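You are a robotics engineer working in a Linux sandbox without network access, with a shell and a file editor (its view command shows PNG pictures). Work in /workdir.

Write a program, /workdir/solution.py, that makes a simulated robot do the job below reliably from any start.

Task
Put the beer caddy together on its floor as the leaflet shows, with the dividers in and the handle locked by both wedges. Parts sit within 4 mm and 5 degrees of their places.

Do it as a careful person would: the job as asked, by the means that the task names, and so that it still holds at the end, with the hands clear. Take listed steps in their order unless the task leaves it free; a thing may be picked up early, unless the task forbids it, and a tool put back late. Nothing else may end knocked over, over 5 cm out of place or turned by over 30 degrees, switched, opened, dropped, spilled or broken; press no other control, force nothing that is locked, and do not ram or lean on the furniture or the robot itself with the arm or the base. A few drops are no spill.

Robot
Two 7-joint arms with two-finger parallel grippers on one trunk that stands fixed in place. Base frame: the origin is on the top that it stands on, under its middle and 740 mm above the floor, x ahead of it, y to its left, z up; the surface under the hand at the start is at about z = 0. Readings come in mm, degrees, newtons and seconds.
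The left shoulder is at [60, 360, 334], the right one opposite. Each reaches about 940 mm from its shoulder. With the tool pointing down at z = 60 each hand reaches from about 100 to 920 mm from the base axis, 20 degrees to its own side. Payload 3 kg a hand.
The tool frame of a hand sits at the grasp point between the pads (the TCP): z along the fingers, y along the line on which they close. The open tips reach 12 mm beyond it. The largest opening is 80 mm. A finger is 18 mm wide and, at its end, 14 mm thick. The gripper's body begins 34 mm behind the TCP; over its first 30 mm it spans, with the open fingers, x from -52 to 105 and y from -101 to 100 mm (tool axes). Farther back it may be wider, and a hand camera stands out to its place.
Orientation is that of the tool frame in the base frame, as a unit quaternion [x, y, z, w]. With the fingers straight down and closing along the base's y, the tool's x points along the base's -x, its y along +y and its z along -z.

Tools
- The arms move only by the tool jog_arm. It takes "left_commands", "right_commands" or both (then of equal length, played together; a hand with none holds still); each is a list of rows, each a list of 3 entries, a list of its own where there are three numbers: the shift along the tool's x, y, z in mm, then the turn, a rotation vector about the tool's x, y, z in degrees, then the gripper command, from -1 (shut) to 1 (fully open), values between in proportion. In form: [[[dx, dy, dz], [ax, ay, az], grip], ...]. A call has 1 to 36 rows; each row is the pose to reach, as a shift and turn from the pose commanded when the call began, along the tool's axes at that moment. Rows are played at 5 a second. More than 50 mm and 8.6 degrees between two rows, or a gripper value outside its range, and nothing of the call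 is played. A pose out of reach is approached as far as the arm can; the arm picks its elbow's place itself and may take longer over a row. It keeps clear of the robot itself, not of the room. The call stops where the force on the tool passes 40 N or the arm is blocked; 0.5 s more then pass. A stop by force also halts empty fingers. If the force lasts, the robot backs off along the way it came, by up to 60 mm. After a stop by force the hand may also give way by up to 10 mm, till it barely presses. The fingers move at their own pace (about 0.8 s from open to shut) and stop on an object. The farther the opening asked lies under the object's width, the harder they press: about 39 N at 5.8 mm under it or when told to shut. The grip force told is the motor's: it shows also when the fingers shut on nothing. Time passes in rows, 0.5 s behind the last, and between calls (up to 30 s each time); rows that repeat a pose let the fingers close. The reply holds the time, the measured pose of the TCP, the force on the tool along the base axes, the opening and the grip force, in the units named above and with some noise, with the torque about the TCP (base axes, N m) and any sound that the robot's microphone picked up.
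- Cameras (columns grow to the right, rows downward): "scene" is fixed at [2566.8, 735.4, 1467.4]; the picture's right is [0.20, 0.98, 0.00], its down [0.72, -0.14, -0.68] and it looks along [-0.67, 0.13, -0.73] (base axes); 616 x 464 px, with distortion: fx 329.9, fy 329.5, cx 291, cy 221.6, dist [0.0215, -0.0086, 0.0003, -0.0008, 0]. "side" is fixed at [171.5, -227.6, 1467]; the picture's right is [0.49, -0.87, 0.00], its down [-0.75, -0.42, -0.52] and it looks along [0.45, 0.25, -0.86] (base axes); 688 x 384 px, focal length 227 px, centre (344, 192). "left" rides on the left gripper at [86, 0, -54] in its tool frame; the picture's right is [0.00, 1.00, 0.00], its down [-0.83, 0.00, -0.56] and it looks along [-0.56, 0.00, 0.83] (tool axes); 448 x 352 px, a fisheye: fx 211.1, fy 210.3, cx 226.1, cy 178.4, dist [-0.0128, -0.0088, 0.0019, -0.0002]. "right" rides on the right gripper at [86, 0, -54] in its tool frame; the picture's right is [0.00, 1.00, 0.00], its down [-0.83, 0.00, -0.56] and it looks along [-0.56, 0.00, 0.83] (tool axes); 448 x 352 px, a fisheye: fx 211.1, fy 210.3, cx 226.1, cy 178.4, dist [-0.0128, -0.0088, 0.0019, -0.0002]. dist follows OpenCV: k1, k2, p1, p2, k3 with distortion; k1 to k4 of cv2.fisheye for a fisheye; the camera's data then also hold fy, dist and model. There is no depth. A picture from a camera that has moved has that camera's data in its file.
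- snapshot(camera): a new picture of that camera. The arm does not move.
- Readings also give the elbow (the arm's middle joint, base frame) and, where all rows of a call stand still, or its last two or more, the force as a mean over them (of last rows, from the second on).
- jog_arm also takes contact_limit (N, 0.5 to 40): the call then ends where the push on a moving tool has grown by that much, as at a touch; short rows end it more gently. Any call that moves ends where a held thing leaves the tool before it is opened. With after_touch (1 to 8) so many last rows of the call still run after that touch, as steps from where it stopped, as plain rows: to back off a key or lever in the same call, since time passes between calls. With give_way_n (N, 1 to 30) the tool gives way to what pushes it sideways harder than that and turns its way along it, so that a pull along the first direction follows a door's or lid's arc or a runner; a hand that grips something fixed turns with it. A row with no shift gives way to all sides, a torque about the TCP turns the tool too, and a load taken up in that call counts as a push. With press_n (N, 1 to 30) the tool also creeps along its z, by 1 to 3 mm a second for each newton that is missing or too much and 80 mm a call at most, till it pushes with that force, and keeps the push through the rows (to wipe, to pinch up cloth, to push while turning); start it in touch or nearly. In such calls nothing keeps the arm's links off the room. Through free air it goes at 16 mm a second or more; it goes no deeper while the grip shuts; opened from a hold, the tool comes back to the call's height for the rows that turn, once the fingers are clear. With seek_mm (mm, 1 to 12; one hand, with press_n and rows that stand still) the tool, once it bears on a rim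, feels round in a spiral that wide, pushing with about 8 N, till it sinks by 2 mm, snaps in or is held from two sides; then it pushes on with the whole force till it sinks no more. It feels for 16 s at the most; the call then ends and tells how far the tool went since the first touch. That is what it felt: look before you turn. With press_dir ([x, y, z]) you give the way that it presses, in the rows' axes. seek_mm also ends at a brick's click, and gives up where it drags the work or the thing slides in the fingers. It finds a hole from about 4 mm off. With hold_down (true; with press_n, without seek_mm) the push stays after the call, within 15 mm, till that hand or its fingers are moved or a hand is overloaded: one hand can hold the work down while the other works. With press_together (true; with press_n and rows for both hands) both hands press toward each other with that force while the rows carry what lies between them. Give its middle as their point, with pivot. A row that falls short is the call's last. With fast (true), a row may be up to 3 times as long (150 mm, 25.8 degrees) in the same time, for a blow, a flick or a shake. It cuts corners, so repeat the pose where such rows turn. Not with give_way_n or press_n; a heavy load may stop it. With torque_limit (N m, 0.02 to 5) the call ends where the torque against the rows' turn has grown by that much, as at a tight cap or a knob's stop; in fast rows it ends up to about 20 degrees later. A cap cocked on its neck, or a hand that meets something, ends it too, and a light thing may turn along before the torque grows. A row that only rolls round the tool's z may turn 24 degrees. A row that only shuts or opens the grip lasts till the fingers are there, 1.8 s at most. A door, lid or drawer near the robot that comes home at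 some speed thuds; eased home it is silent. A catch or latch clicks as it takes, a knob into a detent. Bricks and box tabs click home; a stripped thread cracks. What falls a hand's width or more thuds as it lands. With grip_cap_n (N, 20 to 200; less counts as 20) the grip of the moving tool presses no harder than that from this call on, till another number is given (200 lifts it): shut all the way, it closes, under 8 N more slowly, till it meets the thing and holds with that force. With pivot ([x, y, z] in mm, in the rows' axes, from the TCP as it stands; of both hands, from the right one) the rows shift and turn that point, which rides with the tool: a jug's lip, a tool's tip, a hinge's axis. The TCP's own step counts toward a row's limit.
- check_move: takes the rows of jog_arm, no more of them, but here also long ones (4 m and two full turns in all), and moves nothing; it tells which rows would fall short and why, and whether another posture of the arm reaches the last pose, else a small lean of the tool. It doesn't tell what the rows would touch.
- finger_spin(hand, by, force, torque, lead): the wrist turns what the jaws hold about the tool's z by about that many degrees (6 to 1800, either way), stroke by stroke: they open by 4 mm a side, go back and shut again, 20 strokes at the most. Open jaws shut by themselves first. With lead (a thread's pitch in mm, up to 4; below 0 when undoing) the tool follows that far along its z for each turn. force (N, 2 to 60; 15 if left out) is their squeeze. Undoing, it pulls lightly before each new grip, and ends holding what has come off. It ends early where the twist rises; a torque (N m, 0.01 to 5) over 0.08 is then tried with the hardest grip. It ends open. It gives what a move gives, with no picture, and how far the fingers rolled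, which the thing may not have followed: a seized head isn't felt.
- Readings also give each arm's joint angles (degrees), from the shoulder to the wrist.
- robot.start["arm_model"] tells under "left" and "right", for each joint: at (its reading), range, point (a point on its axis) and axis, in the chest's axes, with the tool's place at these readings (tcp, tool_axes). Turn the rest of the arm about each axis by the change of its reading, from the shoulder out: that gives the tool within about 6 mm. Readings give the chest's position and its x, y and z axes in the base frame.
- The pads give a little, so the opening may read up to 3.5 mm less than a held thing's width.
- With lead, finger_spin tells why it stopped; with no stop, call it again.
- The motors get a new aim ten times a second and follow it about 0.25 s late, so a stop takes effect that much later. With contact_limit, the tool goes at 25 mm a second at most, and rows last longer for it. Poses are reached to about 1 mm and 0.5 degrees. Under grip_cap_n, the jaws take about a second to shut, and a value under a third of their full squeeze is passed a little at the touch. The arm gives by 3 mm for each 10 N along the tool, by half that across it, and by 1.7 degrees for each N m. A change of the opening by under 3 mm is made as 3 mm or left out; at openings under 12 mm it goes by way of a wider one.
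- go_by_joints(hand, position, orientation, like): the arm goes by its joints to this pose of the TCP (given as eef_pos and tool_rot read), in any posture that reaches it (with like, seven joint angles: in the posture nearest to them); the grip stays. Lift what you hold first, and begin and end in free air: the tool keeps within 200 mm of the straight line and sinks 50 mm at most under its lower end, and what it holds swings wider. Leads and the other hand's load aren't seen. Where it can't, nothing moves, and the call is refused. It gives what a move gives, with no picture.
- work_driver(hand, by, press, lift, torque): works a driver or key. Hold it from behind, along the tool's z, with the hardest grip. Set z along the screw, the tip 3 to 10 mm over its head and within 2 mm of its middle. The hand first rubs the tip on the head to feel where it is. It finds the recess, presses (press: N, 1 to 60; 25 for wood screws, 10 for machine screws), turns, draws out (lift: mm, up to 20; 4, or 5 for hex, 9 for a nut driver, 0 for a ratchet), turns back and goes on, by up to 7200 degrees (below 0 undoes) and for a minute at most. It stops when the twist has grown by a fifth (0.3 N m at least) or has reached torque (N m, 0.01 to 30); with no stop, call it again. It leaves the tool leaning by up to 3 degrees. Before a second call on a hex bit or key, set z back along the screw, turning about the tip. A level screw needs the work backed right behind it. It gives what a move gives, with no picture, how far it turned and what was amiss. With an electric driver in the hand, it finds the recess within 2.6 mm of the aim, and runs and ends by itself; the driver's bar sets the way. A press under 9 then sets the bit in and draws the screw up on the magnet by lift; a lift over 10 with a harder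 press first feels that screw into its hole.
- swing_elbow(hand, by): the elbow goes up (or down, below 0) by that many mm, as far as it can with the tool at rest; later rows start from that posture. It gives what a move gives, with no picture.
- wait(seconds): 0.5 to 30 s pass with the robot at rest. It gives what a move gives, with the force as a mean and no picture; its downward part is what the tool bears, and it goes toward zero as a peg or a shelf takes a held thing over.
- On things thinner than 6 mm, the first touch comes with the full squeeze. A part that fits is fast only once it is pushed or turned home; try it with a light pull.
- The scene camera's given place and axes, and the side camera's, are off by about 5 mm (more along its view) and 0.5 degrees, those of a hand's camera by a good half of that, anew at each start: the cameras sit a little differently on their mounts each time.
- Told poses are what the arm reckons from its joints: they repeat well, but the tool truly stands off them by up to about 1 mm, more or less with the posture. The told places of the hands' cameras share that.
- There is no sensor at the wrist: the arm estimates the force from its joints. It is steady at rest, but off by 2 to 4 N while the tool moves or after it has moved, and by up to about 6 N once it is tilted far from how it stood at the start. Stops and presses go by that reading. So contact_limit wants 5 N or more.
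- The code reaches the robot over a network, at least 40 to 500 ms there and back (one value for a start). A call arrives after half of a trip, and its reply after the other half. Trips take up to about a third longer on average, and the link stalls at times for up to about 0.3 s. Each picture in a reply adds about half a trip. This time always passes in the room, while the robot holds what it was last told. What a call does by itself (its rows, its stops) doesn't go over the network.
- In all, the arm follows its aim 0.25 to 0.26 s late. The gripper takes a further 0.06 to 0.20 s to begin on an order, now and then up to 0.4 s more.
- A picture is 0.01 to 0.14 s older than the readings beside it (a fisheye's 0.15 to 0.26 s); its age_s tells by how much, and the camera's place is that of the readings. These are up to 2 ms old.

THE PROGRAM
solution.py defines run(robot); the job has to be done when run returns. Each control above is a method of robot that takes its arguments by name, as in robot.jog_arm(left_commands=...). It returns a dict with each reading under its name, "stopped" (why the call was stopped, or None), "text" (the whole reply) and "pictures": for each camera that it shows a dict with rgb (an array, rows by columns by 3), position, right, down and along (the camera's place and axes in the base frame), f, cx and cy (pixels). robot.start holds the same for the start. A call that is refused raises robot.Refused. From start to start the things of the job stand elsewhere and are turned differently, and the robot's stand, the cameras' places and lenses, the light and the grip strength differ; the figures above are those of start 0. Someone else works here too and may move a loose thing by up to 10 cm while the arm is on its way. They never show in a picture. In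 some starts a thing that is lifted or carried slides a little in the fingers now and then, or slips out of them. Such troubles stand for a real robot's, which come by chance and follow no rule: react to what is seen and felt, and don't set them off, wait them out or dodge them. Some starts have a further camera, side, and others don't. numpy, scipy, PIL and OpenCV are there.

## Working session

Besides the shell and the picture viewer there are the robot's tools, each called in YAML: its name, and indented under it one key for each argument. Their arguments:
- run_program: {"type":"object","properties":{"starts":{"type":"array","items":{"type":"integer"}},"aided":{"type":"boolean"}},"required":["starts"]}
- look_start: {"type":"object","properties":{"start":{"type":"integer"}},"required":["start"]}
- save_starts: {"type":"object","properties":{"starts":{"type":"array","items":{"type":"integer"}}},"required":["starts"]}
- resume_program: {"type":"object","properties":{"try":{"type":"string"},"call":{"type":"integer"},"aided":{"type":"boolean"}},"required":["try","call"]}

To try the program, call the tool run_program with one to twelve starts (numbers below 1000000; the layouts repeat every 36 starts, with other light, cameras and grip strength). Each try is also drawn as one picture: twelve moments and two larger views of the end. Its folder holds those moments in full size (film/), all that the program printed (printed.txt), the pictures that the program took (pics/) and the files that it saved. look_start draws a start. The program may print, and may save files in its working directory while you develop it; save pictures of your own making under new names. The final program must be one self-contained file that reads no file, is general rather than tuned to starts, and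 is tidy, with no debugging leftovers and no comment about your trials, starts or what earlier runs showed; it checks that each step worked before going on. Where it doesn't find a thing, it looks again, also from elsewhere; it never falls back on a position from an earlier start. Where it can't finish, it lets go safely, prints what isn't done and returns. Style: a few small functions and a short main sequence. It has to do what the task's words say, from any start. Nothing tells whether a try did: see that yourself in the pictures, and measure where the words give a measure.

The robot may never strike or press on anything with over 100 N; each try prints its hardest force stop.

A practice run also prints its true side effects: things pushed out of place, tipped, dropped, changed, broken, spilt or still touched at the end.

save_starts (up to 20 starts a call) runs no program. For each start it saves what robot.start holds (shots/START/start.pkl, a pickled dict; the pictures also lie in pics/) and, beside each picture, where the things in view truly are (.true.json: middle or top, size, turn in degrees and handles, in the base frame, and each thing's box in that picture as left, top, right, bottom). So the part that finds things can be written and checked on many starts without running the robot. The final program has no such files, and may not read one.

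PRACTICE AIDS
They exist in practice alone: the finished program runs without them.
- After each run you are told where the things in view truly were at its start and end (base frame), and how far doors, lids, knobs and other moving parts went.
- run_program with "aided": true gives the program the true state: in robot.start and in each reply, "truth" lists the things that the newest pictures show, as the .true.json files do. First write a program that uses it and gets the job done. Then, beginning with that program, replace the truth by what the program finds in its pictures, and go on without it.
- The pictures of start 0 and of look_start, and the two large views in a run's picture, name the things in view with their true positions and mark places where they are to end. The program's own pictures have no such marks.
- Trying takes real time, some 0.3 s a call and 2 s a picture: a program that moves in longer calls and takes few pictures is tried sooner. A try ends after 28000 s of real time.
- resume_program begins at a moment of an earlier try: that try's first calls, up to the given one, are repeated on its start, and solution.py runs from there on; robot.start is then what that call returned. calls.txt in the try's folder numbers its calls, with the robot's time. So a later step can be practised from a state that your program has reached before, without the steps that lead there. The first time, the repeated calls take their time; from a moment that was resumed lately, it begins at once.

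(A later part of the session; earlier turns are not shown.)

run_program:
  starts: [1,3,5,7,9,11,13,16,18,20,26,29]

```text
start 1: the program ran to its end; ended at 1400 s after 769 calls; force stops 0; side effects: none; picture: runs/029_start1/film.png
truly, at the start (base frame, mm): end panel middle [850.0, -300.0, 145.0], turned 90.0 degrees; side slat middle [820.0, -110.0, 23.0], turned -90.0 degrees; side slat middle [782.0, -110.0, 23.0], turned -90.0 degrees; side slat middle [744.0, -110.0, 23.0], turned -90.0 degrees; short divider middle [875.0, -130.0, 49.0], turned -90.0 degrees; walnut wedge middle [730.0, -285.0, 36.0], turned 0.0 degrees; end panel middle [270.0, -300.0, 145.0], turned 90.0 degrees; side slat middle [376.0, -110.0, 23.0], turned -90.0 degrees; side slat middle [338.0, -110.0, 23.0], turned -90.0 degrees; side slat middle [261.0, -166.0, 19.0], turned -93.0 degrees; short divider middle [921.0, -130.0, 49.0], turned -90.0 degrees; walnut wedge middle [389.0, -285.0, 36.0], turned 180.0 degrees; long divider middle [225.0, -120.0, 52.0], turned -90.0 degrees; handle bar middle [555.0, -21.0, 9.0], turned 174.0 degrees; caddy floor middle [560.0, -165.0, 9.0], turned 180.0 degrees; caddy leaflet middle [578.0, -431.0, 133.0], turned 177.0 degrees
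truly, at the end (base frame, mm): end panel middle [668.0, -165.0, 143.0], turned -180.0 degrees; side slat middle [559.0, -236.0, 113.0], turned 0.0 degrees; side slat middle [560.0, -94.0, 75.0], turned 180.0 degrees; side slat middle [560.0, -93.0, 37.0], turned -180.0 degrees; short divider middle [875.0, -130.0, 49.0], turned -90.0 degrees; walnut wedge middle [730.0, -285.0, 36.0], turned 0.0 degrees; end panel middle [452.0, -165.0, 143.0], turned 0.0 degrees; side slat middle [484.0, -25.0, 12.0], turned -22.0 degrees; side slat middle [560.0, -237.0, 37.0], turned 180.0 degrees; side slat middle [560.0, -236.0, 75.0], turned 0.0 degrees; short divider middle [921.0, -130.0, 49.0], turned -90.0 degrees; long divider middle [225.0, -120.0, 52.0], turned -90.0 degrees; handle bar middle [551.0, 31.0, 9.0], turned -1.0 degrees
23.6 -130.4   49.0] 0.7
again [ 732.5 -284.5   36.1] 0.55
again [ 391.2 -283.6   35.8] 0.69
Setback: no slat can be gripped.
again [ 225.6 -119.5   51.6] 0.53
again [ 923.0 -130.0   49.0] 0.73
again [ 731.8 -284.6   36.1] 0.64
again [ 391.3 -284.0   35.8] 0.6
Setback: no slat can be gripped.
again [ 225.8 -119.0   51.6] 0.71
again [ 923.1 -130.0   49.1] 0.78
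again [ 731.6 -284.2   36.1] 0.49
again [ 390.9 -283.9   35.9] 0.62
Setback: no slat can be gripped.
again [ 225.8 -119.1   51.6] 0.58
again [ 923.3 -130.0   49.1] 0.73
again [ 732.1 -284.3   36.1] 0.59
again [ 390.6 -284.1   35.8] 0.65
Setback: no slat can be gripped.
again [ 225.7 -118.8   51.6] 0.57
again [ 876.3 -129.3   49.1] 0.76
again [ 923.1 -130.4   49.0] 0.67
again [ 732.1 -284.5   36.1] 0.6
again [ 391.2 -284.0   35.7] 0.7
Setback: no slat can be gripped.
Stopped because no slat can be gripped. Not done: slat, long divider, short divider, short divider, handle, wedge, wedge, setting the wedges straight.
MB 451 cpu 223 
------------------------------------------------------------------------------------------------------------------------------------------------------------------------------------------------------------------------------------------------------------------------------------------------------------------------------------------------------------------------------------------------------------------------------------------------------------------------------------------------------------------------------------------------------------------------------------------------------------------------------------------------------------------------------------------------------------------------------------------------------------------------------------------------------------------------------------------------------------------------------------------------------------------------------------------------------------------------------------------------------------------------------------------------------------------------------------------------------------------------------------------------------------------------------------------------------------------------------------------------------------------------------------------------------------------------------------------------------------------------------------------------------------------------------------------------------------------------------------------------------------------------------------------------------------

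start 3: the program did not end by itself; ended at 515 s after 307 calls; force stops 0; side effects: cd handle on the floor; picture: runs/029_start3/film.png
truly, at the start (base frame, mm): end panel middle [850.0, -300.0, 145.0], turned 90.0 degrees; side slat middle [820.0, -110.0, 23.0], turned -90.0 degrees; side slat middle [782.0, -110.0, 23.0], turned -90.0 degrees; side slat middle [744.0, -110.0, 23.0], turned -90.0 degrees; short divider middle [875.0, -130.0, 49.0], turned -90.0 degrees; walnut wedge middle [730.0, -285.0, 36.0], turned 0.0 degrees; end panel middle [270.0, -300.0, 145.0], turned 90.0 degrees; side slat middle [376.0, -110.0, 23.0], turned -90.0 degrees; side slat middle [338.0, -110.0, 23.0], turned -90.0 degrees; side slat middle [265.0, -93.0, 19.0], turned -89.0 degrees; short divider middle [921.0, -130.0, 49.0], turned -90.0 degrees; walnut wedge middle [389.0, -285.0, 36.0], turned 180.0 degrees; long divider middle [225.0, -120.0, 52.0], turned -90.0 degrees; handle bar middle [583.0, 8.0, 9.0], turned -177.0 degrees; caddy leaflet middle [572.0, -437.0, 133.0], turned 180.0 degrees; caddy floor middle [560.0, -165.0, 9.0], turned 180.0 degrees
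truly, at the end (base frame, mm): end panel middle [850.0, -300.0, 145.0], turned 90.0 degrees; side slat middle [820.0, -110.0, 23.0], turned -90.0 degrees; side slat middle [782.0, -110.0, 23.0], turned -90.0 degrees; side slat middle [744.0, -110.0, 23.0], turned -90.0 degrees; short divider middle [875.0, -130.0, 49.0], turned -90.0 degrees; walnut wedge middle [730.0, -285.0, 36.0], turned 0.0 degrees; end panel middle [270.0, -300.0, 145.0], turned 90.0 degrees; side slat middle [376.0, -110.0, 23.0], turned -90.0 degrees; side slat middle [338.0, -110.0, 23.0], turned -90.0 degrees; side slat middle [265.0, -93.0, 19.0], turned -89.0 degrees; short divider middle [921.0, -130.0, 49.0], turned -90.0 degrees; walnut wedge middle [389.0, -285.0, 36.0], turned 180.0 degrees; long divider middle [225.0, -120.0, 52.0], turned -90.0 degrees; handle bar middle [611.0, 103.0, -730.0], turned 168.0 degrees; caddy floor middle [560.0, -165.0, 9.0], turned 180.0 degrees; caddy leaflet middle [572.0, -437.0, 133.0], turned 180.0 degrees
[0.87, 0.87, 0.87] [0.95, 0.95, 0.95] [0.85, 0.85, 0.85] [0.79, 0.79, 0.79] [0.93, 0.93, 0.93] [0.88, 0.88, 0.88] [0.89, 0.89, 0.89] [0.9, 0.9, 0.9] [0.87, 0.87, 0.87] [0.72, 0.72, 0.72] [0.84, 0.84, 0.84] [0.69, 0.67, 0.67] [0.85, 0.85, 0.85] [0.8, 0.8, 0.8] [0.64, 0.62, 0.62] [0.77, 0.76, 0.69] 
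FOUND [('FLOOR', 560.1, -165.0, 8.9), ('LEAFLET', 573.2, -418.1, 137.2), ('PANEL', 270.2, -300.1, 145.5), ('PANEL', 850.0, -299.5, 145.7), ('HANDLE', 582.2, 7.5, 8.8), ('SLAT', 376.2, -110.6, 22.9), ('SLAT', 819.2, -109.9, 23.7), ('SLAT', 781.3, -110.0, 23.5), ('SLAT', 338.2, -111.0, 22.8), ('SLAT', 743.5, -110.1, 23.3), ('SLAT', 265.5, -93.8, 19.0), ('LONG', 229.4, -120.0, 51.7), ('SHORT', 874.7, -129.6, 48.8), ('SHORT', 921.1, -130.2, 48.9), ('WEDGE', 730.5, -284.9, 36.0), ('WEDGE', 389.4, -285.0, 35.9)]
== step -1 handle call 51 clock 84.5 cpu 47
[0.95, 0.95] [] pick left [582.2   7.5   8.8] moved [ 0.0 -1.2 -0.1  0.0  0.0 -0.1]
width 19.8 force [ 0.3 -1.2  0.0]
  #62 heard: thud, thud
Setback: HARNESS DROP.
again [596.7   8.8 120.2] 0.08
again [ 228.3 -120.7   51.2] 0.73
again [ 730.5 -285.0   36.0] 0.63
again [ 389.6 -284.8   36.0] 0.73
[0.25, 0.24, 0.17] [0.29, 0.15, 0.11] Setback: no handle is in sight.
again [ 743.5 -109.9   23.3] 0.79
again [ 228.1 -120.3   51.1] 0.68
again [ 921.1 -129.8   48.9] 0.8
again [ 730.1 -284.8   36.1] 0.63
again [ 389.6 -284.8   36.0] 0.69
[0.32, 0.3, 0.3] [0.35, 0.33, 0.32] Setback: no handle is in sight.
again [ 743.6 -109.8   23.3] 0.78
again [ 228.2 -120.3   50.8] 0.8
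again [ 730.3 -284.9   36.1] 0.66
again [ 389.7 -285.2   36.0] 0.74
[0.41, 0.24, 0.21] [0.37, 0.37, 0.37] Setback: no handle is in sight.
again [ 743.5 -109.9   23.4] 0.79
again [ 228.0 -120.6   50.5] 0.69
again [ 730.4 -285.1   36.2] 0.67
again [ 389.5 -284.7   36.1] 0.71
[0.36, 0.27, 0.27] [0.34, 0.21, 0.21] Setback: no handle is in sight.
again [ 743.5 -109.7   23.3] 0.8
again [ 228.2 -120.5   50.5] 0.68
again [ 730.4 -285.0   36.2] 0.65
again [ 390.0 -285.0   36.1] 0.74
[0.13, 0.13, 0.11]

start 5: the program ran to its end; ended at 1273 s after 681 calls; force stops 0; side effects: none; picture: runs/029_start5/film.png
truly, at the start (base frame, mm): end panel middle [850.0, -300.0, 145.0], turned 90.0 degrees; side slat middle [820.0, -110.0, 23.0], turned -90.0 degrees; side slat middle [782.0, -110.0, 23.0], turned -90.0 degrees; side slat middle [744.0, -110.0, 23.0], turned -90.0 degrees; short divider middle [875.0, -130.0, 49.0], turned -90.0 degrees; walnut wedge middle [730.0, -285.0, 36.0], turned 0.0 degrees; end panel middle [270.0, -300.0, 145.0], turned 90.0 degrees; side slat middle [376.0, -110.0, 23.0], turned -90.0 degrees; side slat middle [338.0, -110.0, 23.0], turned -90.0 degrees; side slat middle [261.0, -155.0, 19.0], turned -90.0 degrees; short divider middle [921.0, -130.0, 49.0], turned -90.0 degrees; walnut wedge middle [390.0, -285.0, 36.0], turned -180.0 degrees; long divider middle [225.0, -120.0, 52.0], turned -90.0 degrees; handle bar middle [564.0, -19.0, 9.0], turned 176.0 degrees; caddy leaflet middle [608.0, -425.0, 133.0], turned -179.0 degrees; caddy floor middle [560.0, -165.0, 9.0], turned 180.0 degrees
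truly, at the end (base frame, mm): end panel middle [672.0, -165.0, 143.0], turned -180.0 degrees; side slat middle [820.0, -110.0, 23.0], turned -90.0 degrees; side slat middle [782.0, -110.0, 23.0], turned -90.0 degrees; side slat middle [744.0, -110.0, 23.0], turned -90.0 degrees; short divider middle [875.0, -130.0, 49.0], turned -90.0 degrees; walnut wedge middle [730.0, -285.0, 36.0], turned 0.0 degrees; end panel middle [446.0, -165.0, 143.0], turned 180.0 degrees; side slat middle [562.0, -236.0, 70.0], turned 180.0 degrees; side slat middle [348.0, -153.0, 16.0], turned -88.0 degrees; side slat middle [261.0, -155.0, 19.0], turned -90.0 degrees; short divider middle [921.0, -130.0, 49.0], turned -90.0 degrees; long divider middle [225.0, -120.0, 52.0], turned -90.0 degrees; handle bar middle [549.0, 30.0, 9.0], turned 0.0 degrees
3  0.0  0.0 -0.1]
[0.67, 0.64, 0.61] in hand 0.67 [ 0.0  0.1 -0.2 -0.0 -5.3  0.0] 0.43
stop [  0.0   0.0 110.0] nudge [0.0 0.0 0.0] [-1.1 -2.4  6.0] lag 12.7 sway [-0.6  0.0] off [-1.2  0.5  1.5  0.0 -5.9  0.0]
[0.69, 0.64, 0.64] in hand 0.64 [ 0.8  0.0  0.3 -0.0 -5.0 -0.0] 0.42
stop [  0.0   0.0 110.0] nudge [0.0 0.0 0.0] [-3.3 -1.3  5.7] lag 12.5 sway [-0.6  0.0] off [ 0.3  0.7  1.9 -0.0 -5.6  0.1]
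[0.62, 0.59, 0.59] in hand 0.66 [ 0.4 -0.2  0.3 -0.0 -5.3  0.0] 0.46
stop [  0.0   0.0 110.0] nudge [0.0 0.5 0.0] [-1.9 -1.5  5.6] lag 12.6 sway [-0.6  0.0] off [-0.6  0.5  1.8  0.0 -5.8  0.1]
Setback: the part does not go in.
Stopped because the part does not go in. Not done: slat, slat, slat, slat, slat, slat, long divider, short divider, short divider, handle, wedge, wedge, setting the wedges straight.
  #669 stopped in row 10 (right hand): the force on the tool changed by as much as was asked; the commanded pose now lies on the row's line, as far along as the tool got
MB 390 cpu 202 
------------------------------------------------------------------------------------------------------------------------------------------------------------------------------------------------------------------------------------------------------------------------------------------------------------------------------------------------------------------------------------------------------------------------------------------------------------------------------------------------------------------------------------------------------------------------------------------------------------------------------------------------------------------------------------------------------------------------------------------------------------------------------------------------------------------------------------------------------------------------------------------------------------------------------------------------------------------------------------------------------------------------------------------------------------------------------------------------------------------------------------------------------------------------------------------------------------------------------------------------------------------------------------------------------------------------------------------------------------------------------------------------------------------------------------------------------------------------------------------------------------------------------------------------------------

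start 7: the program ran to its end; ended at 1685 s after 862 calls; force stops 0; side effects: none; picture: runs/029_start7/film.png
truly, at the start (base frame, mm): end panel middle [850.0, -300.0, 145.0], turned 90.0 degrees; side slat middle [820.0, -110.0, 23.0], turned -90.0 degrees; side slat middle [781.0, -73.0, 19.0], turned -91.0 degrees; side slat middle [744.0, -110.0, 23.0], turned -90.0 degrees; short divider middle [875.0, -130.0, 49.0], turned -90.0 degrees; walnut wedge middle [730.0, -285.0, 36.0], turned 0.0 degrees; end panel middle [270.0, -300.0, 145.0], turned 90.0 degrees; side slat middle [376.0, -110.0, 23.0], turned -90.0 degrees; side slat middle [338.0, -110.0, 23.0], turned -90.0 degrees; side slat middle [300.0, -110.0, 23.0], turned -90.0 degrees; short divider middle [921.0, -130.0, 49.0], turned -90.0 degrees; walnut wedge middle [389.0, -285.0, 36.0], turned 180.0 degrees; long divider middle [225.0, -120.0, 52.0], turned -90.0 degrees; handle bar middle [573.0, -19.0, 9.0], turned 173.0 degrees; caddy leaflet middle [532.0, -442.0, 133.0], turned -177.0 degrees; caddy floor middle [560.0, -165.0, 9.0], turned 180.0 degrees
truly, at the end (base frame, mm): end panel middle [668.0, -165.0, 143.0], turned -180.0 degrees; side slat middle [560.0, -236.0, 113.0], turned 0.0 degrees; side slat middle [560.0, -94.0, 75.0], turned 180.0 degrees; side slat middle [560.0, -93.0, 37.0], turned -180.0 degrees; short divider middle [875.0, -130.0, 49.0], turned -90.0 degrees; walnut wedge middle [730.0, -285.0, 36.0], turned 0.0 degrees; end panel middle [452.0, -165.0, 143.0], turned 0.0 degrees; side slat middle [560.0, -236.0, 37.0], turned 0.0 degrees; side slat middle [560.0, -237.0, 75.0], turned 180.0 degrees; side slat middle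 [560.0, -93.0, 113.0], turned 0.0 degrees; short divider middle [921.0, -130.0, 49.0], turned -90.0 degrees; long divider middle [225.0, -120.0, 52.0], turned -90.0 degrees; handle bar middle [551.0, 28.0, 9.0], turned 0.0 degrees
  36.1] 0.63
Setback: no free hand reaches the part.
again [ 224.1 -119.3   51.8] 0.6
again [ 919.6 -131.7   49.0] 0.77
again [ 728.7 -285.8   36.1] 0.55
again [ 388.3 -284.1   36.1] 0.63
Setback: no free hand reaches the part.
again [ 224.7 -118.7   51.8] 0.65
again [ 919.3 -131.2   48.9] 0.76
again [ 727.9 -285.1   36.1] 0.62
again [ 388.3 -284.6   36.1] 0.51
Setback: no free hand reaches the part.
again [ 224.0 -119.1   51.8] 0.69
again [ 728.3 -285.2   36.1] 0.56
again [ 388.6 -284.1   36.1] 0.69
Setback: no free hand reaches the part.
again [ 224.1 -119.3   51.8] 0.63
again [ 919.4 -131.4   49.0] 0.8
again [ 730.6 -285.4   36.1] 0.47
again [ 388.4 -283.9   36.1] 0.64
Setback: no free hand reaches the part.
again [ 224.2 -119.0   51.8] 0.65
again [ 919.3 -131.9   49.0] 0.74
again [ 728.5 -285.3   36.1] 0.73
again [ 388.9 -285.8   36.1] 0.55
Setback: no free hand reaches the part.
Stopped because no free hand reaches the part. Not done: setting the wedges straight.
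MB 410 cpu 232 
------------------------------------------------------------------------------------------------------------------------------------------------------------------------------------------------------------------------------------------------------------------------------------------------------------------------------------------------------------------------------------------------------------------------------------------------------------------------------------------------------------------------------------------------------------------------------------------------------------------------------------------------------------------------------------------------------------------------------------------------------------------------------------------------------------------------------------------------------------------------------------------------------------------------------------------------------------------------------------------------------------------------------------------------------------------------------------------------------------------------------------------------------------------------------------------------------------------------------------------------------------------------------------------------------------------------------------------------------------------------------------------------------------------------------------------------------------------------------------------------------------------------------------------------------------

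start 9: the program ran to its end; ended at 1372 s after 699 calls; force stops 0; side effects: none; picture: runs/029_start9/film.png
truly, at the start (base frame, mm): end panel middle [850.0, -300.0, 145.0], turned 90.0 degrees; side slat middle [820.0, -110.0, 23.0], turned -90.0 degrees; side slat middle [782.0, -110.0, 23.0], turned -90.0 degrees; side slat middle [744.0, -110.0, 23.0], turned -90.0 degrees; short divider middle [875.0, -130.0, 49.0], turned -90.0 degrees; walnut wedge middle [730.0, -285.0, 36.0], turned 0.0 degrees; end panel middle [270.0, -300.0, 145.0], turned 90.0 degrees; side slat middle [376.0, -110.0, 23.0], turned -90.0 degrees; side slat middle [338.0, -110.0, 23.0], turned -90.0 degrees; side slat middle [300.0, -110.0, 23.0], turned -90.0 degrees; short divider middle [921.0, -130.0, 49.0], turned -90.0 degrees; walnut wedge middle [390.0, -285.0, 36.0], turned -180.0 degrees; long divider middle [225.0, -120.0, 52.0], turned -90.0 degrees; handle bar middle [573.0, -8.0, 9.0], turned 170.0 degrees; caddy floor middle [560.0, -165.0, 9.0], turned 180.0 degrees; caddy leaflet middle [613.0, -436.0, 133.0], turned -176.0 degrees
truly, at the end (base frame, mm): end panel middle [668.0, -165.0, 143.0], turned 180.0 degrees; side slat middle [827.0, -154.0, 16.0], turned -81.0 degrees; side slat middle [560.0, -93.0, 75.0], turned 180.0 degrees; side slat middle [559.0, -236.0, 75.0], turned 180.0 degrees; short divider middle [875.0, -130.0, 49.0], turned -90.0 degrees; walnut wedge middle [730.0, -285.0, 36.0], turned 0.0 degrees; end panel middle [452.0, -165.0, 143.0], turned 0.0 degrees; side slat middle [560.0, -94.0, 37.0], turned 180.0 degrees; side slat middle [560.0, -237.0, 37.0], turned 180.0 degrees; side slat middle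 [560.0, -236.0, 113.0], turned 0.0 degrees; short divider middle [921.0, -130.0, 49.0], turned -90.0 degrees; long divider middle [225.0, -120.0, 52.0], turned -90.0 degrees; handle bar middle [550.0, 30.0, 9.0], turned 0.0 degrees
2
[0.88, 0.86, 0.86] [0.21, 0.21, 0.21] [0.61, 0.6, 0.58] Setback: no slat can be gripped.
again [ 223.9 -120.2   51.9] 0.6
again [ 920.6 -130.3   48.4] 0.77
again [ 389.3 -284.3   35.8] 0.65
again [ 730.2 -286.3   35.7] 0.45
Setback: no slat can be gripped.
again [ 224.0 -120.0   52.0] 0.61
again [ 874.4 -131.1   48.4] 0.77
again [ 920.9 -130.4   48.4] 0.78
again [ 389.3 -284.5   35.8] 0.7
again [ 731.6 -286.0   35.7] 0.42
Setback: no slat can be gripped.
again [ 224.2 -120.2   52.1] 0.56
again [ 920.9 -130.8   48.5] 0.78
again [ 388.9 -284.4   35.8] 0.67
again [ 733.6 -285.5   35.7] 0.47
Setback: no slat can be gripped.
again [ 224.0 -119.9   52.1] 0.6
again [ 874.2 -130.6   48.4] 0.79
again [ 921.0 -130.9   48.5] 0.75
again [ 389.5 -284.3   35.8] 0.66
again [ 730.4 -285.9   35.6] 0.54
Setback: no slat can be gripped.
Stopped because no slat can be gripped. Not done: slat, long divider, short divider, short divider, handle, wedge, wedge, setting the wedges straight.
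MB 406 cpu 216 
------------------------------------------------------------------------------------------------------------------------------------------------------------------------------------------------------------------------------------------------------------------------------------------------------------------------------------------------------------------------------------------------------------------------------------------------------------------------------------------------------------------------------------------------------------------------------------------------------------------------------------------------------------------------------------------------------------------------------------------------------------------------------------------------------------------------------------------------------------------------------------------------------------------------------------------------------------------------------------------------------------------------------------------------------------------------------------------------------------------------------------------------------------------------------------------------------------------------------------------------------------------------------------------------------------------------------------------------------------------------------------------------------------------------------------------------------------------------------------------------------------------------------------------------------------

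start 11: the program ran to its end; ended at 1424 s after 635 calls; force stops 0; side effects: none; picture: runs/029_start11/film.png
truly, at the start (base frame, mm): end panel middle [850.0, -300.0, 145.0], turned 90.0 degrees; side slat middle [820.0, -110.0, 23.0], turned -90.0 degrees; side slat middle [782.0, -110.0, 23.0], turned -90.0 degrees; side slat middle [744.0, -110.0, 23.0], turned -90.0 degrees; short divider middle [875.0, -130.0, 49.0], turned -90.0 degrees; walnut wedge middle [730.0, -285.0, 36.0], turned 0.0 degrees; end panel middle [270.0, -300.0, 145.0], turned 90.0 degrees; side slat middle [376.0, -110.0, 23.0], turned -90.0 degrees; side slat middle [338.0, -110.0, 23.0], turned -90.0 degrees; side slat middle [300.0, -110.0, 23.0], turned -90.0 degrees; short divider middle [921.0, -130.0, 49.0], turned -90.0 degrees; walnut wedge middle [390.0, -285.0, 36.0], turned -180.0 degrees; long divider middle [225.0, -120.0, 52.0], turned -90.0 degrees; handle bar middle [580.0, -14.0, 9.0], turned 171.0 degrees; caddy leaflet middle [500.0, -430.0, 133.0], turned -177.0 degrees; caddy floor middle [560.0, -165.0, 9.0], turned 180.0 degrees
truly, at the end (base frame, mm): end panel middle [668.0, -165.0, 143.0], turned 180.0 degrees; side slat middle [561.0, -93.0, 37.0], turned 180.0 degrees; side slat middle [561.0, -237.0, 75.0], turned 0.0 degrees; side slat middle [560.0, -237.0, 37.0], turned 0.0 degrees; short divider middle [875.0, -130.0, 49.0], turned -90.0 degrees; walnut wedge middle [730.0, -285.0, 36.0], turned 0.0 degrees; end panel middle [452.0, -165.0, 143.0], turned 0.0 degrees; side slat middle [376.0, -110.0, 23.0], turned -90.0 degrees; side slat middle [338.0, -113.0, 23.0], turned -90.0 degrees; side slat middle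 [311.0, -111.0, 21.0], turned -92.0 degrees; short divider middle [921.0, -130.0, 49.0], turned -90.0 degrees; long divider middle [225.0, -120.0, 52.0], turned -90.0 degrees; handle bar middle [550.0, 29.0, 9.0], turned 180.0 degrees
36.2] 0.43
again [ 390.4 -284.8   35.9] 0.65
again [ 348.4 -112.6   25.6] 0.69
[0.69, 0.69, 0.69] Setback: no slat can be gripped.
again [ 225.1 -119.8   51.7] 0.63
again [ 731.2 -282.2   36.1] 0.3
again [ 390.0 -284.5   35.9] 0.72
again [ 348.3 -112.3   24.1] 0.76
[0.76, 0.75, 0.75] [0.61, 0.6, 0.58] Setback: no slat can be gripped.
again [ 225.1 -120.4   51.7] 0.67
again [ 874.9 -130.5   48.9] 0.8
again [ 390.9 -285.6   35.8] 0.72
again [ 348.3 -113.1   24.2] 0.72
again [939.0 -83.5  35.7] 0.42
[0.64, 0.43, 0.4] [0.85, 0.85] [] pick right [ 377.1 -110.7   22.9] moved [ 0.0  1.3  0.1 -0.2 -0.0  0.1]
  #623 stopped in row 3 (right hand): the force on the tool changed by as much as was asked; the commanded pose now lies on the row's line, as far along as the tool got
Setback: the fingers missed the part.
Stopped because the fingers missed the part. Not done: slat, slat, slat, long divider, short divider, short divider, handle, wedge, wedge, setting the wedges straight.
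MB 564 cpu 363 
------------------------------------------------------------------------------------------------------------------------------------------------------------------------------------------------------------------------------------------------------------------------------------------------------------------------------------------------------------------------------------------------------------------------------------------------------------------------------------------------------------------------------------------------------------------------------------------------------------------------------------------------------------------------------------------------------------------------------------------------------------------------------------------------------------------------------------------------------------------------------------------------------------------------------------------------------------------------------------------------------------------------------------------------------------------------------------------------------------------------------------------------------------------------------------------------------------------------------------------------------------------------------------------------------------------------------------------------------------------------------------------------------------------------------------------------------------------------------------------------------------------------------------------------------------

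start 13: the program ran to its end; ended at 1944 s after 930 calls; force stops 0; side effects: none; picture: runs/029_start13/film.png
truly, at the start (base frame, mm): end panel middle [850.0, -300.0, 145.0], turned 90.0 degrees; side slat middle [820.0, -110.0, 23.0], turned -90.0 degrees; side slat middle [782.0, -110.0, 23.0], turned -90.0 degrees; side slat middle [744.0, -110.0, 23.0], turned -90.0 degrees; short divider middle [875.0, -130.0, 49.0], turned -90.0 degrees; walnut wedge middle [730.0, -285.0, 36.0], turned 0.0 degrees; end panel middle [270.0, -300.0, 145.0], turned 90.0 degrees; side slat middle [376.0, -110.0, 23.0], turned -90.0 degrees; side slat middle [338.0, -110.0, 23.0], turned -90.0 degrees; side slat middle [285.0, -147.0, 19.0], turned -100.0 degrees; short divider middle [921.0, -130.0, 49.0], turned -90.0 degrees; walnut wedge middle [390.0, -285.0, 36.0], turned -180.0 degrees; long divider middle [225.0, -120.0, 52.0], turned -90.0 degrees; handle bar middle [542.0, -48.0, 9.0], turned -177.0 degrees; caddy floor middle [560.0, -165.0, 9.0], turned 180.0 degrees; caddy leaflet middle [664.0, -427.0, 133.0], turned 178.0 degrees
truly, at the end (base frame, mm): end panel middle [668.0, -166.0, 143.0], turned 180.0 degrees; side slat middle [560.0, -237.0, 113.0], turned 0.0 degrees; side slat middle [561.0, -94.0, 113.0], turned 180.0 degrees; side slat middle [560.0, -236.0, 75.0], turned 0.0 degrees; short divider middle [875.0, -130.0, 49.0], turned -90.0 degrees; walnut wedge middle [730.0, -285.0, 36.0], turned 0.0 degrees; end panel middle [452.0, -165.0, 143.0], turned 0.0 degrees; side slat middle [561.0, -94.0, 37.0], turned 180.0 degrees; side slat middle [560.0, -237.0, 37.0], turned 180.0 degrees; side slat middle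 [560.0, -94.0, 75.0], turned 0.0 degrees; short divider middle [921.0, -130.0, 49.0], turned -90.0 degrees; walnut wedge middle [390.0, -285.0, 36.0], turned -180.0 degrees; long divider middle [225.0, -120.0, 52.0], turned -90.0 degrees; handle bar middle [552.0, 29.0, 9.0], turned -180.0 degrees
8   36.1] 0.72
again [ 735.7 -283.7   35.7] 0.46
Setback: no free hand reaches the part.
again [ 227.4 -118.8   50.0] 0.72
again [ 389.3 -284.3   36.1] 0.7
again [ 735.8 -284.2   35.7] 0.5
Setback: no free hand reaches the part.
again [ 227.1 -119.4   49.7] 0.7
again [ 873.6 -129.6   48.5] 0.69
again [ 920.6 -129.7   48.4] 0.78
again [ 389.1 -284.1   36.1] 0.66
again [ 735.6 -281.9   35.7] 0.3
[0.36, 0.36, 0.35] [0.58, 0.49, 0.48] Setback: no free hand reaches the part.
again [ 226.9 -119.6   49.7] 0.59
again [ 920.6 -129.4   48.4] 0.76
again [ 388.9 -283.9   36.1] 0.65
again [ 733.4 -280.5   35.7] 0.24
[0.4, 0.39, 0.38] [0.51, 0.51, 0.4] Setback: no free hand reaches the part.
again [ 227.1 -119.1   49.7] 0.64
again [ 874.3 -130.0   48.5] 0.69
again [ 921.3 -129.5   48.4] 0.77
again [ 389.4 -284.4   36.0] 0.69
again [ 729.6 -284.8   35.7] 0.53
Setback: no free hand reaches the part.
Stopped because no free hand reaches the part. Not done: setting the wedges straight.
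MB 615 cpu 293 
------------------------------------------------------------------------------------------------------------------------------------------------------------------------------------------------------------------------------------------------------------------------------------------------------------------------------------------------------------------------------------------------------------------------------------------------------------------------------------------------------------------------------------------------------------------------------------------------------------------------------------------------------------------------------------------------------------------------------------------------------------------------------------------------------------------------------------------------------------------------------------------------------------------------------------------------------------------------------------------------------------------------------------------------------------------------------------------------------------------------------------------------------------------------------------------------------------------------------------------------------------------------------------------------------------------------------------------------------------------------------------------------------------------------------------------------------------------------------------------------------------------------------------------------------------

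start 16: the program did not end by itself; ended at 911 s after 517 calls; force stops 0; side effects: cd handle on the floor; cd slat10 is still touched; picture: runs/029_start16/film.png
truly, at the start (base frame, mm): end panel middle [850.0, -300.0, 145.0], turned 90.0 degrees; side slat middle [820.0, -110.0, 23.0], turned -90.0 degrees; side slat middle [782.0, -110.0, 23.0], turned -90.0 degrees; side slat middle [744.0, -110.0, 23.0], turned -90.0 degrees; short divider middle [875.0, -130.0, 49.0], turned -90.0 degrees; walnut wedge middle [730.0, -285.0, 36.0], turned 0.0 degrees; end panel middle [270.0, -300.0, 145.0], turned 90.0 degrees; side slat middle [376.0, -110.0, 23.0], turned -90.0 degrees; side slat middle [338.0, -110.0, 23.0], turned -90.0 degrees; side slat middle [300.0, -110.0, 23.0], turned -90.0 degrees; short divider middle [921.0, -130.0, 49.0], turned -90.0 degrees; walnut wedge middle [390.0, -285.0, 36.0], turned -180.0 degrees; long divider middle [225.0, -120.0, 52.0], turned -90.0 degrees; handle bar middle [779.0, 29.0, 9.0], turned 177.0 degrees; caddy leaflet middle [558.0, -435.0, 133.0], turned -179.0 degrees; caddy floor middle [560.0, -165.0, 9.0], turned 180.0 degrees
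truly, at the end (base frame, mm): end panel middle [668.0, -165.0, 143.0], turned 180.0 degrees; side slat middle [820.0, -110.0, 23.0], turned -90.0 degrees; side slat middle [782.0, -110.0, 23.0], turned -90.0 degrees; side slat middle [744.0, -110.0, 23.0], turned -90.0 degrees; short divider middle [875.0, -130.0, 49.0], turned -90.0 degrees; walnut wedge middle [730.0, -285.0, 36.0], turned 0.0 degrees; end panel middle [452.0, -165.0, 143.0], turned 0.0 degrees; side slat middle [560.0, -237.0, 254.0], turned 0.0 degrees; side slat middle [328.0, -110.0, 21.0], turned -88.0 degrees; side slat middle [298.0, -110.0, 23.0], turned -90.0 degrees; short divider middle [921.0, -130.0, 49.0], turned -90.0 degrees; walnut wedge middle [390.0, -285.0, 36.0], turned -180.0 degrees; long divider middle [225.0, -120.0, 52.0], turned -90.0 degrees; handle bar middle [498.0, 313.0, -731.0], turned 117.0 degrees; caddy leaflet middle [558.0, -435.0, 133.0], turned -179.0 degrees; caddy floor middle [560.0, -165.0, 9.0], turned 180.0 degrees
 hand 0.67 [ 1.6 -0.0  0.2 -0.1  0.2 -0.0] 0.25
[0.62, 0.46, 0.41] in hand 0.65 [ 0.4  0.0 -0.1 -0.1  0.1 -0.0] 0.02
stop [ 0.0  0.0 23.0] nudge [0.0 0.0 0.0] [0.9 2.0 0.0] lag -0.0 sway [] off [ 0.8 -0.2 -0.0 -0.0  0.0  0.2]
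[0.63, 0.63, 0.63] in hand 0.66 [ 0.0  0.4 -0.1  0.1 -0.1  0.0] -0.0
stop [0.0 0.0 7.0] nudge [0.0 0.0 0.0] [0.8 0.9 0.3] lag 0.5 sway [] off [-0.3  0.0  0.2  0.0 -0.2  0.2]
[0.65, 0.65, 0.38] in hand 0.67 [-0.1 -0.1 -0.1  0.0  0.0  0.0] 0.0
stop [ 0.0  0.0 -0.5] nudge [0.0 0.0 0.0] [0.3 2.7 3.1] lag 1.4 sway [] off [ 0.1 -0.1  1.4  0.0  0.0  0.2]
placed [ 0.3  0.3  0.2 -0.1  0.4 -0.1] 0.66 []
== step 1 end panel call 377 clock 660.9 cpu 152
[0.87, 0.58] [] pick left [ 269.6 -300.1  144.8] moved [ 0.1  0.3  0.0 -0.2  0.0  0.7]
width 11.8 force [-1.0  0.7  2.8]
[0.62, 0.61, 0.36] in hand 0.65 [ 2.2 -0.4 -0.4 -0.1 -0.4  0.0] 0.2
in hand 0.83 [ 0.2 -0.3  0.2 -0.1  0.0 -0.0] -0.0
stop [ 0.0  0.0 23.0] nudge [0.0 0.0 0.0] [-0.6  0.4 -1.4] lag 0.2 sway [-1.1] off [ 0.7 -0.0  0.1 -0.1  0.0 -0.0]
in hand 0.82 [-0.1  0.1 -0.2  0.0  0.1  0.0] -0.0
stop [0.0 0.0 7.0] nudge [0.0 0.0 0.0] [-0.4  1.3 -2.6] lag -0.6 sway [-1.1] off [ 0.4  0.5 -0.6  0.0  0.0  0.1]
[0.7, 0.69, 0.41] in hand 0.8 [ 0.1 -0.2 -0.1 -0.0 -0.0  0.0] -0.0
stop [ 0.0  0.0 -0.5] nudge [0.0 0.0 0.0] [ 1.5  1.0 -1.4] lag 0.4 sway [-1.1] off [ 0.3  0.6  0.3  0.1  0.1 -0.0]
placed [-0.4 -0.2 -0.4 -0.1  0.2 -0.3] 0.82 [-0.6]
== step 2 slat call 412 clock 715.6 cpu 165
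[0.87, 0.87] [] pick right [ 338.8 -109.9   22.8] moved [ 0.1  1.1  0.0 -0.2 -0.0  0.1]
width 8.5 force [1.3 0.8 1.5]
Setback: HARNESS DROP.
again [ 557.4 -414.1  136.1] 0.94
again [ 376.2 -108.8   22.4] 0.79
again [ 339.8 -112.1   96.8] 0.24
again [ 299.3 -109.6   22.7] 0.57
again [ 228.2 -119.5   50.4] 0.6
again [ 874.9 -129.7   48.9] 0.77
again [ 921.4 -129.3   48.9] 0.81
again [ 389.9 -283.3   35.9] 0.71
again [ 729.9 -283.2   35.8] 0.42
again [ 949.9 -345.4    9.0] 0.06
again [ 743.7 -109.1   23.6] 0.81
[0.31, 0.27, 0.26] [0.87, 0.87, 0.87] [0.89, 0.87, 0.87] [0.17, 0.15, 0.14] [0.86, 0.85] [] pick left [ 376.2 -108.8   22.4] moved [-0.0  0.3  0.1  0.1  0.0 -0.2]
width 8.5 force [ 0.2  0.6 -0.6]
in hand 0.83 [-1.2 -0.5  0.6  0.0 -0.1 -0.0] 0.01
REFUSED go_by_joints it found no way there; nothing moved
REFUSED go_by_joints it found no way there; nothing moved
REFUSED go_by_joints it found no way there; nothing moved
width 8.5 force [ 1.8  1.4 -5.3]
[0.7, 0.49, 0.49] in hand 0.68 [-0.5 -1.2  0.2 -0.1  0.1 -0.2] 0.0

start 18: the program ran to its end; ended at 1497 s after 837 calls; force stops 0; side effects: none; picture: runs/029_start18/film.png
truly, at the start (base frame, mm): end panel middle [850.0, -400.0, 145.0], turned 90.0 degrees; side slat middle [820.0, -210.0, 23.0], turned -90.0 degrees; side slat middle [782.0, -210.0, 23.0], turned -90.0 degrees; side slat middle [744.0, -210.0, 23.0], turned -90.0 degrees; short divider middle [875.0, -230.0, 49.0], turned -90.0 degrees; walnut wedge middle [730.0, -385.0, 36.0], turned 0.0 degrees; end panel middle [270.0, -400.0, 145.0], turned 90.0 degrees; side slat middle [376.0, -210.0, 23.0], turned -90.0 degrees; side slat middle [338.0, -210.0, 23.0], turned -90.0 degrees; side slat middle [271.0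, -195.0, 19.0], turned -86.0 degrees; short divider middle [921.0, -230.0, 49.0], turned -90.0 degrees; walnut wedge middle [390.0, -385.0, 36.0], turned -180.0 degrees; long divider middle [225.0, -220.0, 52.0], turned -90.0 degrees; handle bar middle [553.0, -117.0, 9.0], turned 165.0 degrees; caddy floor middle [560.0, -265.0, 9.0], turned 180.0 degrees
truly, at the end (base frame, mm): end panel middle [668.0, -265.0, 143.0], turned 180.0 degrees; side slat middle [560.0, -337.0, 113.0], turned 180.0 degrees; side slat middle [560.0, -194.0, 75.0], turned 180.0 degrees; side slat middle [561.0, -194.0, 37.0], turned 180.0 degrees; short divider middle [875.0, -230.0, 49.0], turned -90.0 degrees; walnut wedge middle [730.0, -385.0, 36.0], turned 0.0 degrees; end panel middle [452.0, -265.0, 143.0], turned 0.0 degrees; side slat middle [560.0, -337.0, 37.0], turned 0.0 degrees; side slat middle [560.0, -194.0, 113.0], turned -180.0 degrees; side slat middle [560.0, -337.0, 75.0], turned 0.0 degrees; short divider middle [921.0, -230.0, 49.0], turned -90.0 degrees; long divider middle [222.0, -220.0, 52.0], turned -90.0 degrees; handle bar middle [550.0, -70.0, 9.0], turned -180.0 degrees
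385.2   35.8] 0.6
Setback: no free hand reaches the part.
again [ 222.2 -218.8   51.8] 0.65
again [ 874.8 -229.9   48.5] 0.82
again [ 921.1 -230.5   48.5] 0.76
again [ 730.3 -384.3   36.2] 0.57
again [ 390.3 -385.4   35.8] 0.64
Setback: no free hand reaches the part.
again [ 222.1 -218.9   51.8] 0.59
again [ 874.7 -229.9   48.5] 0.77
again [ 921.3 -230.0   48.7] 0.73
again [ 730.6 -384.1   36.2] 0.6
again [ 389.5 -384.7   35.8] 0.63
Setback: no free hand reaches the part.
again [ 220.6 -218.8   51.8] 0.71
again [ 874.6 -230.3   48.5] 0.73
again [ 920.7 -229.6   48.7] 0.78
again [ 731.0 -384.4   36.2] 0.54
again [ 389.9 -384.1   35.9] 0.71
Setback: no free hand reaches the part.
again [ 220.3 -218.8   51.7] 0.61
again [ 874.5 -230.1   48.5] 0.79
again [ 921.0 -229.9   48.8] 0.76
again [ 731.0 -383.9   36.3] 0.46
again [ 390.0 -384.3   35.9] 0.62
Setback: no free hand reaches the part.
Stopped because no free hand reaches the part. Not done: setting the wedges straight.
MB 408 cpu 220 
---------------------------------------------------------------------------------------------------------------------------------------------------------------------------------------------------------------------------------------------------------------------------------------------------------------------------------------------------------------------------------------------------------------------------------------------------------------------------------------------------------------------------------------------------------------------------------------------------------------------------------------------------------------------------------------------------------------------------------------------------------------------------------------------------------------------------------------------------------------------------------------------------------------------------------------------------------------------------------------------------------------------------------------------------------------------------------------------------------------------------------------------------------------------------------------------------------------------------------------------------------------------------------------------------------------------------------------------------------------------------------------------------------------------------------------------------------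---------------------------------------------------------------------------------------------------

start 20: the program ran to its end; ended at 2039 s after 1105 calls; force stops 0; side effects: none; picture: runs/029_start20/film.png
truly, at the start (base frame, mm): end panel middle [850.0, -300.0, 145.0], turned 90.0 degrees; side slat middle [822.0, -74.0, 19.0], turned -89.0 degrees; side slat middle [782.0, -110.0, 23.0], turned -90.0 degrees; side slat middle [744.0, -110.0, 23.0], turned -90.0 degrees; short divider middle [875.0, -130.0, 49.0], turned -90.0 degrees; walnut wedge middle [730.0, -285.0, 36.0], turned 0.0 degrees; end panel middle [270.0, -300.0, 145.0], turned 90.0 degrees; side slat middle [376.0, -110.0, 23.0], turned -90.0 degrees; side slat middle [338.0, -110.0, 23.0], turned -90.0 degrees; side slat middle [264.0, -149.0, 19.0], turned -92.0 degrees; short divider middle [921.0, -130.0, 49.0], turned -90.0 degrees; walnut wedge middle [390.0, -285.0, 36.0], turned -180.0 degrees; long divider middle [225.0, -120.0, 52.0], turned -90.0 degrees; handle bar middle [564.0, 22.0, 9.0], turned 176.0 degrees; caddy leaflet middle [569.0, -441.0, 133.0], turned -179.0 degrees; caddy floor middle [560.0, -165.0, 9.0], turned 180.0 degrees
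truly, at the end (base frame, mm): end panel middle [668.0, -165.0, 143.0], turned 180.0 degrees; side slat middle [559.0, -237.0, 75.0], turned 0.0 degrees; side slat middle [560.0, -94.0, 75.0], turned 0.0 degrees; side slat middle [559.0, -237.0, 113.0], turned 0.0 degrees; short divider middle [875.0, -130.0, 49.0], turned -90.0 degrees; walnut wedge middle [730.0, -285.0, 36.0], turned 0.0 degrees; end panel middle [452.0, -165.0, 143.0], turned 0.0 degrees; side slat middle [559.0, -236.0, 37.0], turned 0.0 degrees; side slat middle [334.0, -141.0, 15.0], turned -99.0 degrees; side slat middle [560.0, -94.0, 37.0], turned 180.0 degrees; short divider middle [921.0, -130.0, 49.0], turned -90.0 degrees; long divider middle [225.0, -120.0, 52.0], turned -90.0 degrees; handle bar middle [550.0, 29.0, 9.0], turned -180.0 degrees
4.3 -120.1   50.9] 0.64
again [ 916.6 -130.3   47.1] 0.7
again [ 389.4 -284.7   35.7] 0.64
again [ 730.7 -285.2   36.0] 0.51
Setback: no slat can be gripped.
again [ 224.8 -119.8   50.8] 0.72
again [ 916.8 -130.8   46.9] 0.7
again [ 389.5 -284.9   35.7] 0.63
again [ 730.8 -285.0   36.0] 0.64
Setback: no slat can be gripped.
again [ 224.1 -119.8   50.9] 0.72
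again [ 916.9 -130.7   46.8] 0.69
again [ 389.3 -284.7   35.8] 0.7
again [ 730.6 -285.1   35.9] 0.67
Setback: no slat can be gripped.
again [ 224.6 -120.1   50.8] 0.64
again [ 917.2 -130.2   46.6] 0.74
again [ 389.4 -284.6   35.8] 0.72
again [ 731.9 -285.2   35.9] 0.43
Setback: no slat can be gripped.
again [ 224.1 -119.9   50.8] 0.68
again [ 917.4 -131.5   46.4] 0.71
again [ 389.3 -285.3   35.7] 0.69
again [ 731.0 -285.2   35.8] 0.67
Setback: no slat can be gripped.
Stopped because no slat can be gripped. Not done: slat, long divider, short divider, short divider, handle, wedge, wedge, setting the wedges straight.
MB 575 cpu 261 
------------------------------------------------------------------------------------------------------------------------------------------------------------------------------------------------------------------------------------------------------------------------------------------------------------------------------------------------------------------------------------------------------------------------------------------------------------------------------------------------------------------------------------------------------------------------------------------------------------------------------------------------------------------------------------------------------------------------------------------------------------------------------------------------------------------------------------------------------------------------------------------------------------------------------------------------------------------------------------------------------------------------------------------------------------------------------------------------------------------------------------------------------------------------------------------------------------------------------------------------------------------------------------------------------------------------------------------------------------------------------------------------------------------------------------------------------------------------------------------------------------------------------------------------------------

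start 26: the program ran to its end; ended at 1858 s after 874 calls; force stops 0; side effects: none; picture: runs/029_start26/film.png
truly, at the start (base frame, mm): end panel middle [850.0, -350.0, 145.0], turned 90.0 degrees; side slat middle [820.0, -160.0, 23.0], turned -90.0 degrees; side slat middle [782.0, -160.0, 23.0], turned -90.0 degrees; side slat middle [744.0, -160.0, 23.0], turned -90.0 degrees; short divider middle [875.0, -180.0, 49.0], turned -90.0 degrees; walnut wedge middle [730.0, -335.0, 36.0], turned 0.0 degrees; end panel middle [270.0, -350.0, 145.0], turned 90.0 degrees; side slat middle [376.0, -160.0, 23.0], turned -90.0 degrees; side slat middle [338.0, -160.0, 23.0], turned -90.0 degrees; side slat middle [300.0, -160.0, 23.0], turned -90.0 degrees; short divider middle [921.0, -180.0, 49.0], turned -90.0 degrees; walnut wedge middle [390.0, -335.0, 36.0], turned -180.0 degrees; long divider middle [225.0, -170.0, 52.0], turned -90.0 degrees; handle bar middle [580.0, -73.0, 9.0], turned 169.0 degrees; caddy floor middle [560.0, -215.0, 9.0], turned 180.0 degrees; caddy leaflet middle [523.0, -474.0, 133.0], turned 180.0 degrees
truly, at the end (base frame, mm): end panel middle [668.0, -216.0, 143.0], turned 180.0 degrees; side slat middle [560.0, -144.0, 75.0], turned -180.0 degrees; side slat middle [560.0, -144.0, 113.0], turned 0.0 degrees; side slat middle [560.0, -287.0, 75.0], turned 0.0 degrees; short divider middle [875.0, -180.0, 49.0], turned -90.0 degrees; walnut wedge middle [730.0, -335.0, 36.0], turned 0.0 degrees; end panel middle [452.0, -216.0, 143.0], turned 0.0 degrees; side slat middle [561.0, -144.0, 37.0], turned -180.0 degrees; side slat middle [560.0, -287.0, 37.0], turned -180.0 degrees; side slat middle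 [560.0, -288.0, 113.0], turned 0.0 degrees; short divider middle [921.0, -180.0, 49.0], turned -90.0 degrees; long divider middle [225.0, -170.0, 52.0], turned -90.0 degrees; handle bar middle [550.0, -21.0, 9.0], turned 0.0 degrees
reaches the part.
again [ 227.4 -168.8   49.9] 0.72
again [ 389.0 -333.5   35.7] 0.68
again [ 730.2 -334.3   36.2] 0.65
Setback: no free hand reaches the part.
again [ 227.3 -168.1   49.9] 0.65
again [ 389.0 -334.1   35.7] 0.73
again [ 730.2 -334.0   36.2] 0.56
Setback: no free hand reaches the part.
again [ 227.2 -169.2   49.8] 0.67
again [ 873.8 -180.1   49.3] 0.77
again [ 919.8 -180.1   49.4] 0.79
again [ 388.9 -333.9   35.7] 0.72
again [ 730.2 -334.2   36.2] 0.59
Setback: no free hand reaches the part.
again [ 227.2 -169.1   49.9] 0.65
again [ 873.9 -179.9   49.3] 0.8
again [ 919.9 -180.1   49.4] 0.76
again [ 389.0 -333.8   35.6] 0.69
again [ 730.6 -334.0   36.3] 0.61
Setback: no free hand reaches the part.
again [ 226.8 -168.4   49.9] 0.65
again [ 920.5 -180.3   49.4] 0.76
again [ 388.6 -333.3   35.6] 0.76
again [ 729.9 -334.3   36.2] 0.67
Setback: no free hand reaches the part.
Stopped because no free hand reaches the part. Not done: setting the wedges straight.
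MB 496 cpu 250 
------------------------------------------------------------------------------------------------------------------------------------------------------------------------------------------------------------------------------------------------------------------------------------------------------------------------------------------------------------------------------------------------------------------------------------------------------------------------------------------------------------------------------------------------------------------------------------------------------------------------------------------------------------------------------------------------------------------------------------------------------------------------------------------------------------------------------------------------------------------------------------------------------------------------------------------------------------------------------------------------------------------------------------------------------------------------------------------------------------------------------------------------------------------------------------------------------------------------------------------------------------------------------------------------------------------------------------------------------------------------------------------------------------------------------------------------------------------------------------------------------------------------------------------------------------

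start 29: the program ran to its end; ended at 1672 s after 871 calls; force stops 0; side effects: none; picture: runs/029_start29/film.png
truly, at the start (base frame, mm): end panel middle [850.0, -300.0, 145.0], turned 90.0 degrees; side slat middle [820.0, -110.0, 23.0], turned -90.0 degrees; side slat middle [782.0, -110.0, 23.0], turned -90.0 degrees; side slat middle [744.0, -110.0, 23.0], turned -90.0 degrees; short divider middle [875.0, -130.0, 49.0], turned -90.0 degrees; walnut wedge middle [730.0, -285.0, 36.0], turned 0.0 degrees; end panel middle [270.0, -300.0, 145.0], turned 90.0 degrees; side slat middle [376.0, -110.0, 23.0], turned -90.0 degrees; side slat middle [338.0, -110.0, 23.0], turned -90.0 degrees; side slat middle [262.0, -89.0, 19.0], turned -91.0 degrees; short divider middle [921.0, -130.0, 49.0], turned -90.0 degrees; walnut wedge middle [390.0, -285.0, 36.0], turned -180.0 degrees; long divider middle [225.0, -120.0, 52.0], turned -90.0 degrees; handle bar middle [543.0, -23.0, 9.0], turned -174.0 degrees; caddy leaflet middle [579.0, -432.0, 133.0], turned -178.0 degrees; caddy floor middle [560.0, -165.0, 9.0], turned 180.0 degrees
truly, at the end (base frame, mm): end panel middle [668.0, -165.0, 143.0], turned -180.0 degrees; side slat middle [560.0, -94.0, 113.0], turned -180.0 degrees; side slat middle [560.0, -237.0, 75.0], turned -180.0 degrees; side slat middle [561.0, -94.0, 37.0], turned -180.0 degrees; short divider middle [875.0, -130.0, 49.0], turned -90.0 degrees; walnut wedge middle [730.0, -285.0, 36.0], turned 0.0 degrees; end panel middle [452.0, -165.0, 143.0], turned 0.0 degrees; side slat middle [561.0, -237.0, 37.0], turned -180.0 degrees; side slat middle [561.0, -94.0, 75.0], turned 0.0 degrees; side slat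 middle [560.0, -237.0, 113.0], turned -180.0 degrees; short divider middle [921.0, -130.0, 49.0], turned -90.0 degrees; long divider middle [225.0, -120.0, 52.0], turned -90.0 degrees; handle bar middle [549.0, 28.0, 9.0], turned -180.0 degrees
 reaches the part.
again [ 224.6 -119.1   51.4] 0.57
again [ 921.2 -129.6   49.2] 0.72
again [ 389.4 -283.7   35.6] 0.69
again [ 732.0 -284.1   36.2] 0.55
Setback: no free hand reaches the part.
again [ 224.7 -118.9   51.4] 0.67
again [ 921.4 -129.5   49.2] 0.77
again [ 389.4 -283.8   35.6] 0.66
again [ 730.7 -283.9   36.1] 0.66
Setback: no free hand reaches the part.
again [ 224.2 -119.4   51.4] 0.71
again [ 921.2 -129.6   49.2] 0.77
again [ 389.4 -283.7   35.6] 0.71
again [ 730.3 -284.0   36.1] 0.6
Setback: no free hand reaches the part.
again [ 224.4 -118.9   51.4] 0.66
again [ 921.2 -129.5   49.2] 0.73
again [ 389.5 -283.8   35.7] 0.67
again [ 732.3 -284.6   36.1] 0.42
Setback: no free hand reaches the part.
again [ 224.3 -118.6   51.5] 0.67
again [ 921.4 -130.0   49.2] 0.7
again [ 389.5 -284.0   35.6] 0.71
again [ 730.7 -284.4   36.1] 0.73
Setback: no free hand reaches the part.
Stopped because no free hand reaches the part. Not done: setting the wedges straight.
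MB 418 cpu 248 
------------------------------------------------------------------------------------------------------------------------------------------------------------------------------------------------------------------------------------------------------------------------------------------------------------------------------------------------------------------------------------------------------------------------------------------------------------------------------------------------------------------------------------------------------------------------------------------------------------------------------------------------------------------------------------------------------------------------------------------------------------------------------------------------------------------------------------------------------------------------------------------------------------------------------------------------------------------------------------------------------------------------------------------------------------------------------------------------------------------------------------------------------------------------------------------------------------------------------------------------------------------------------------------------------------------------------------------------------------------------------------------------------------------------------------------------------------------------------------------------------------------------------------------------------------
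```

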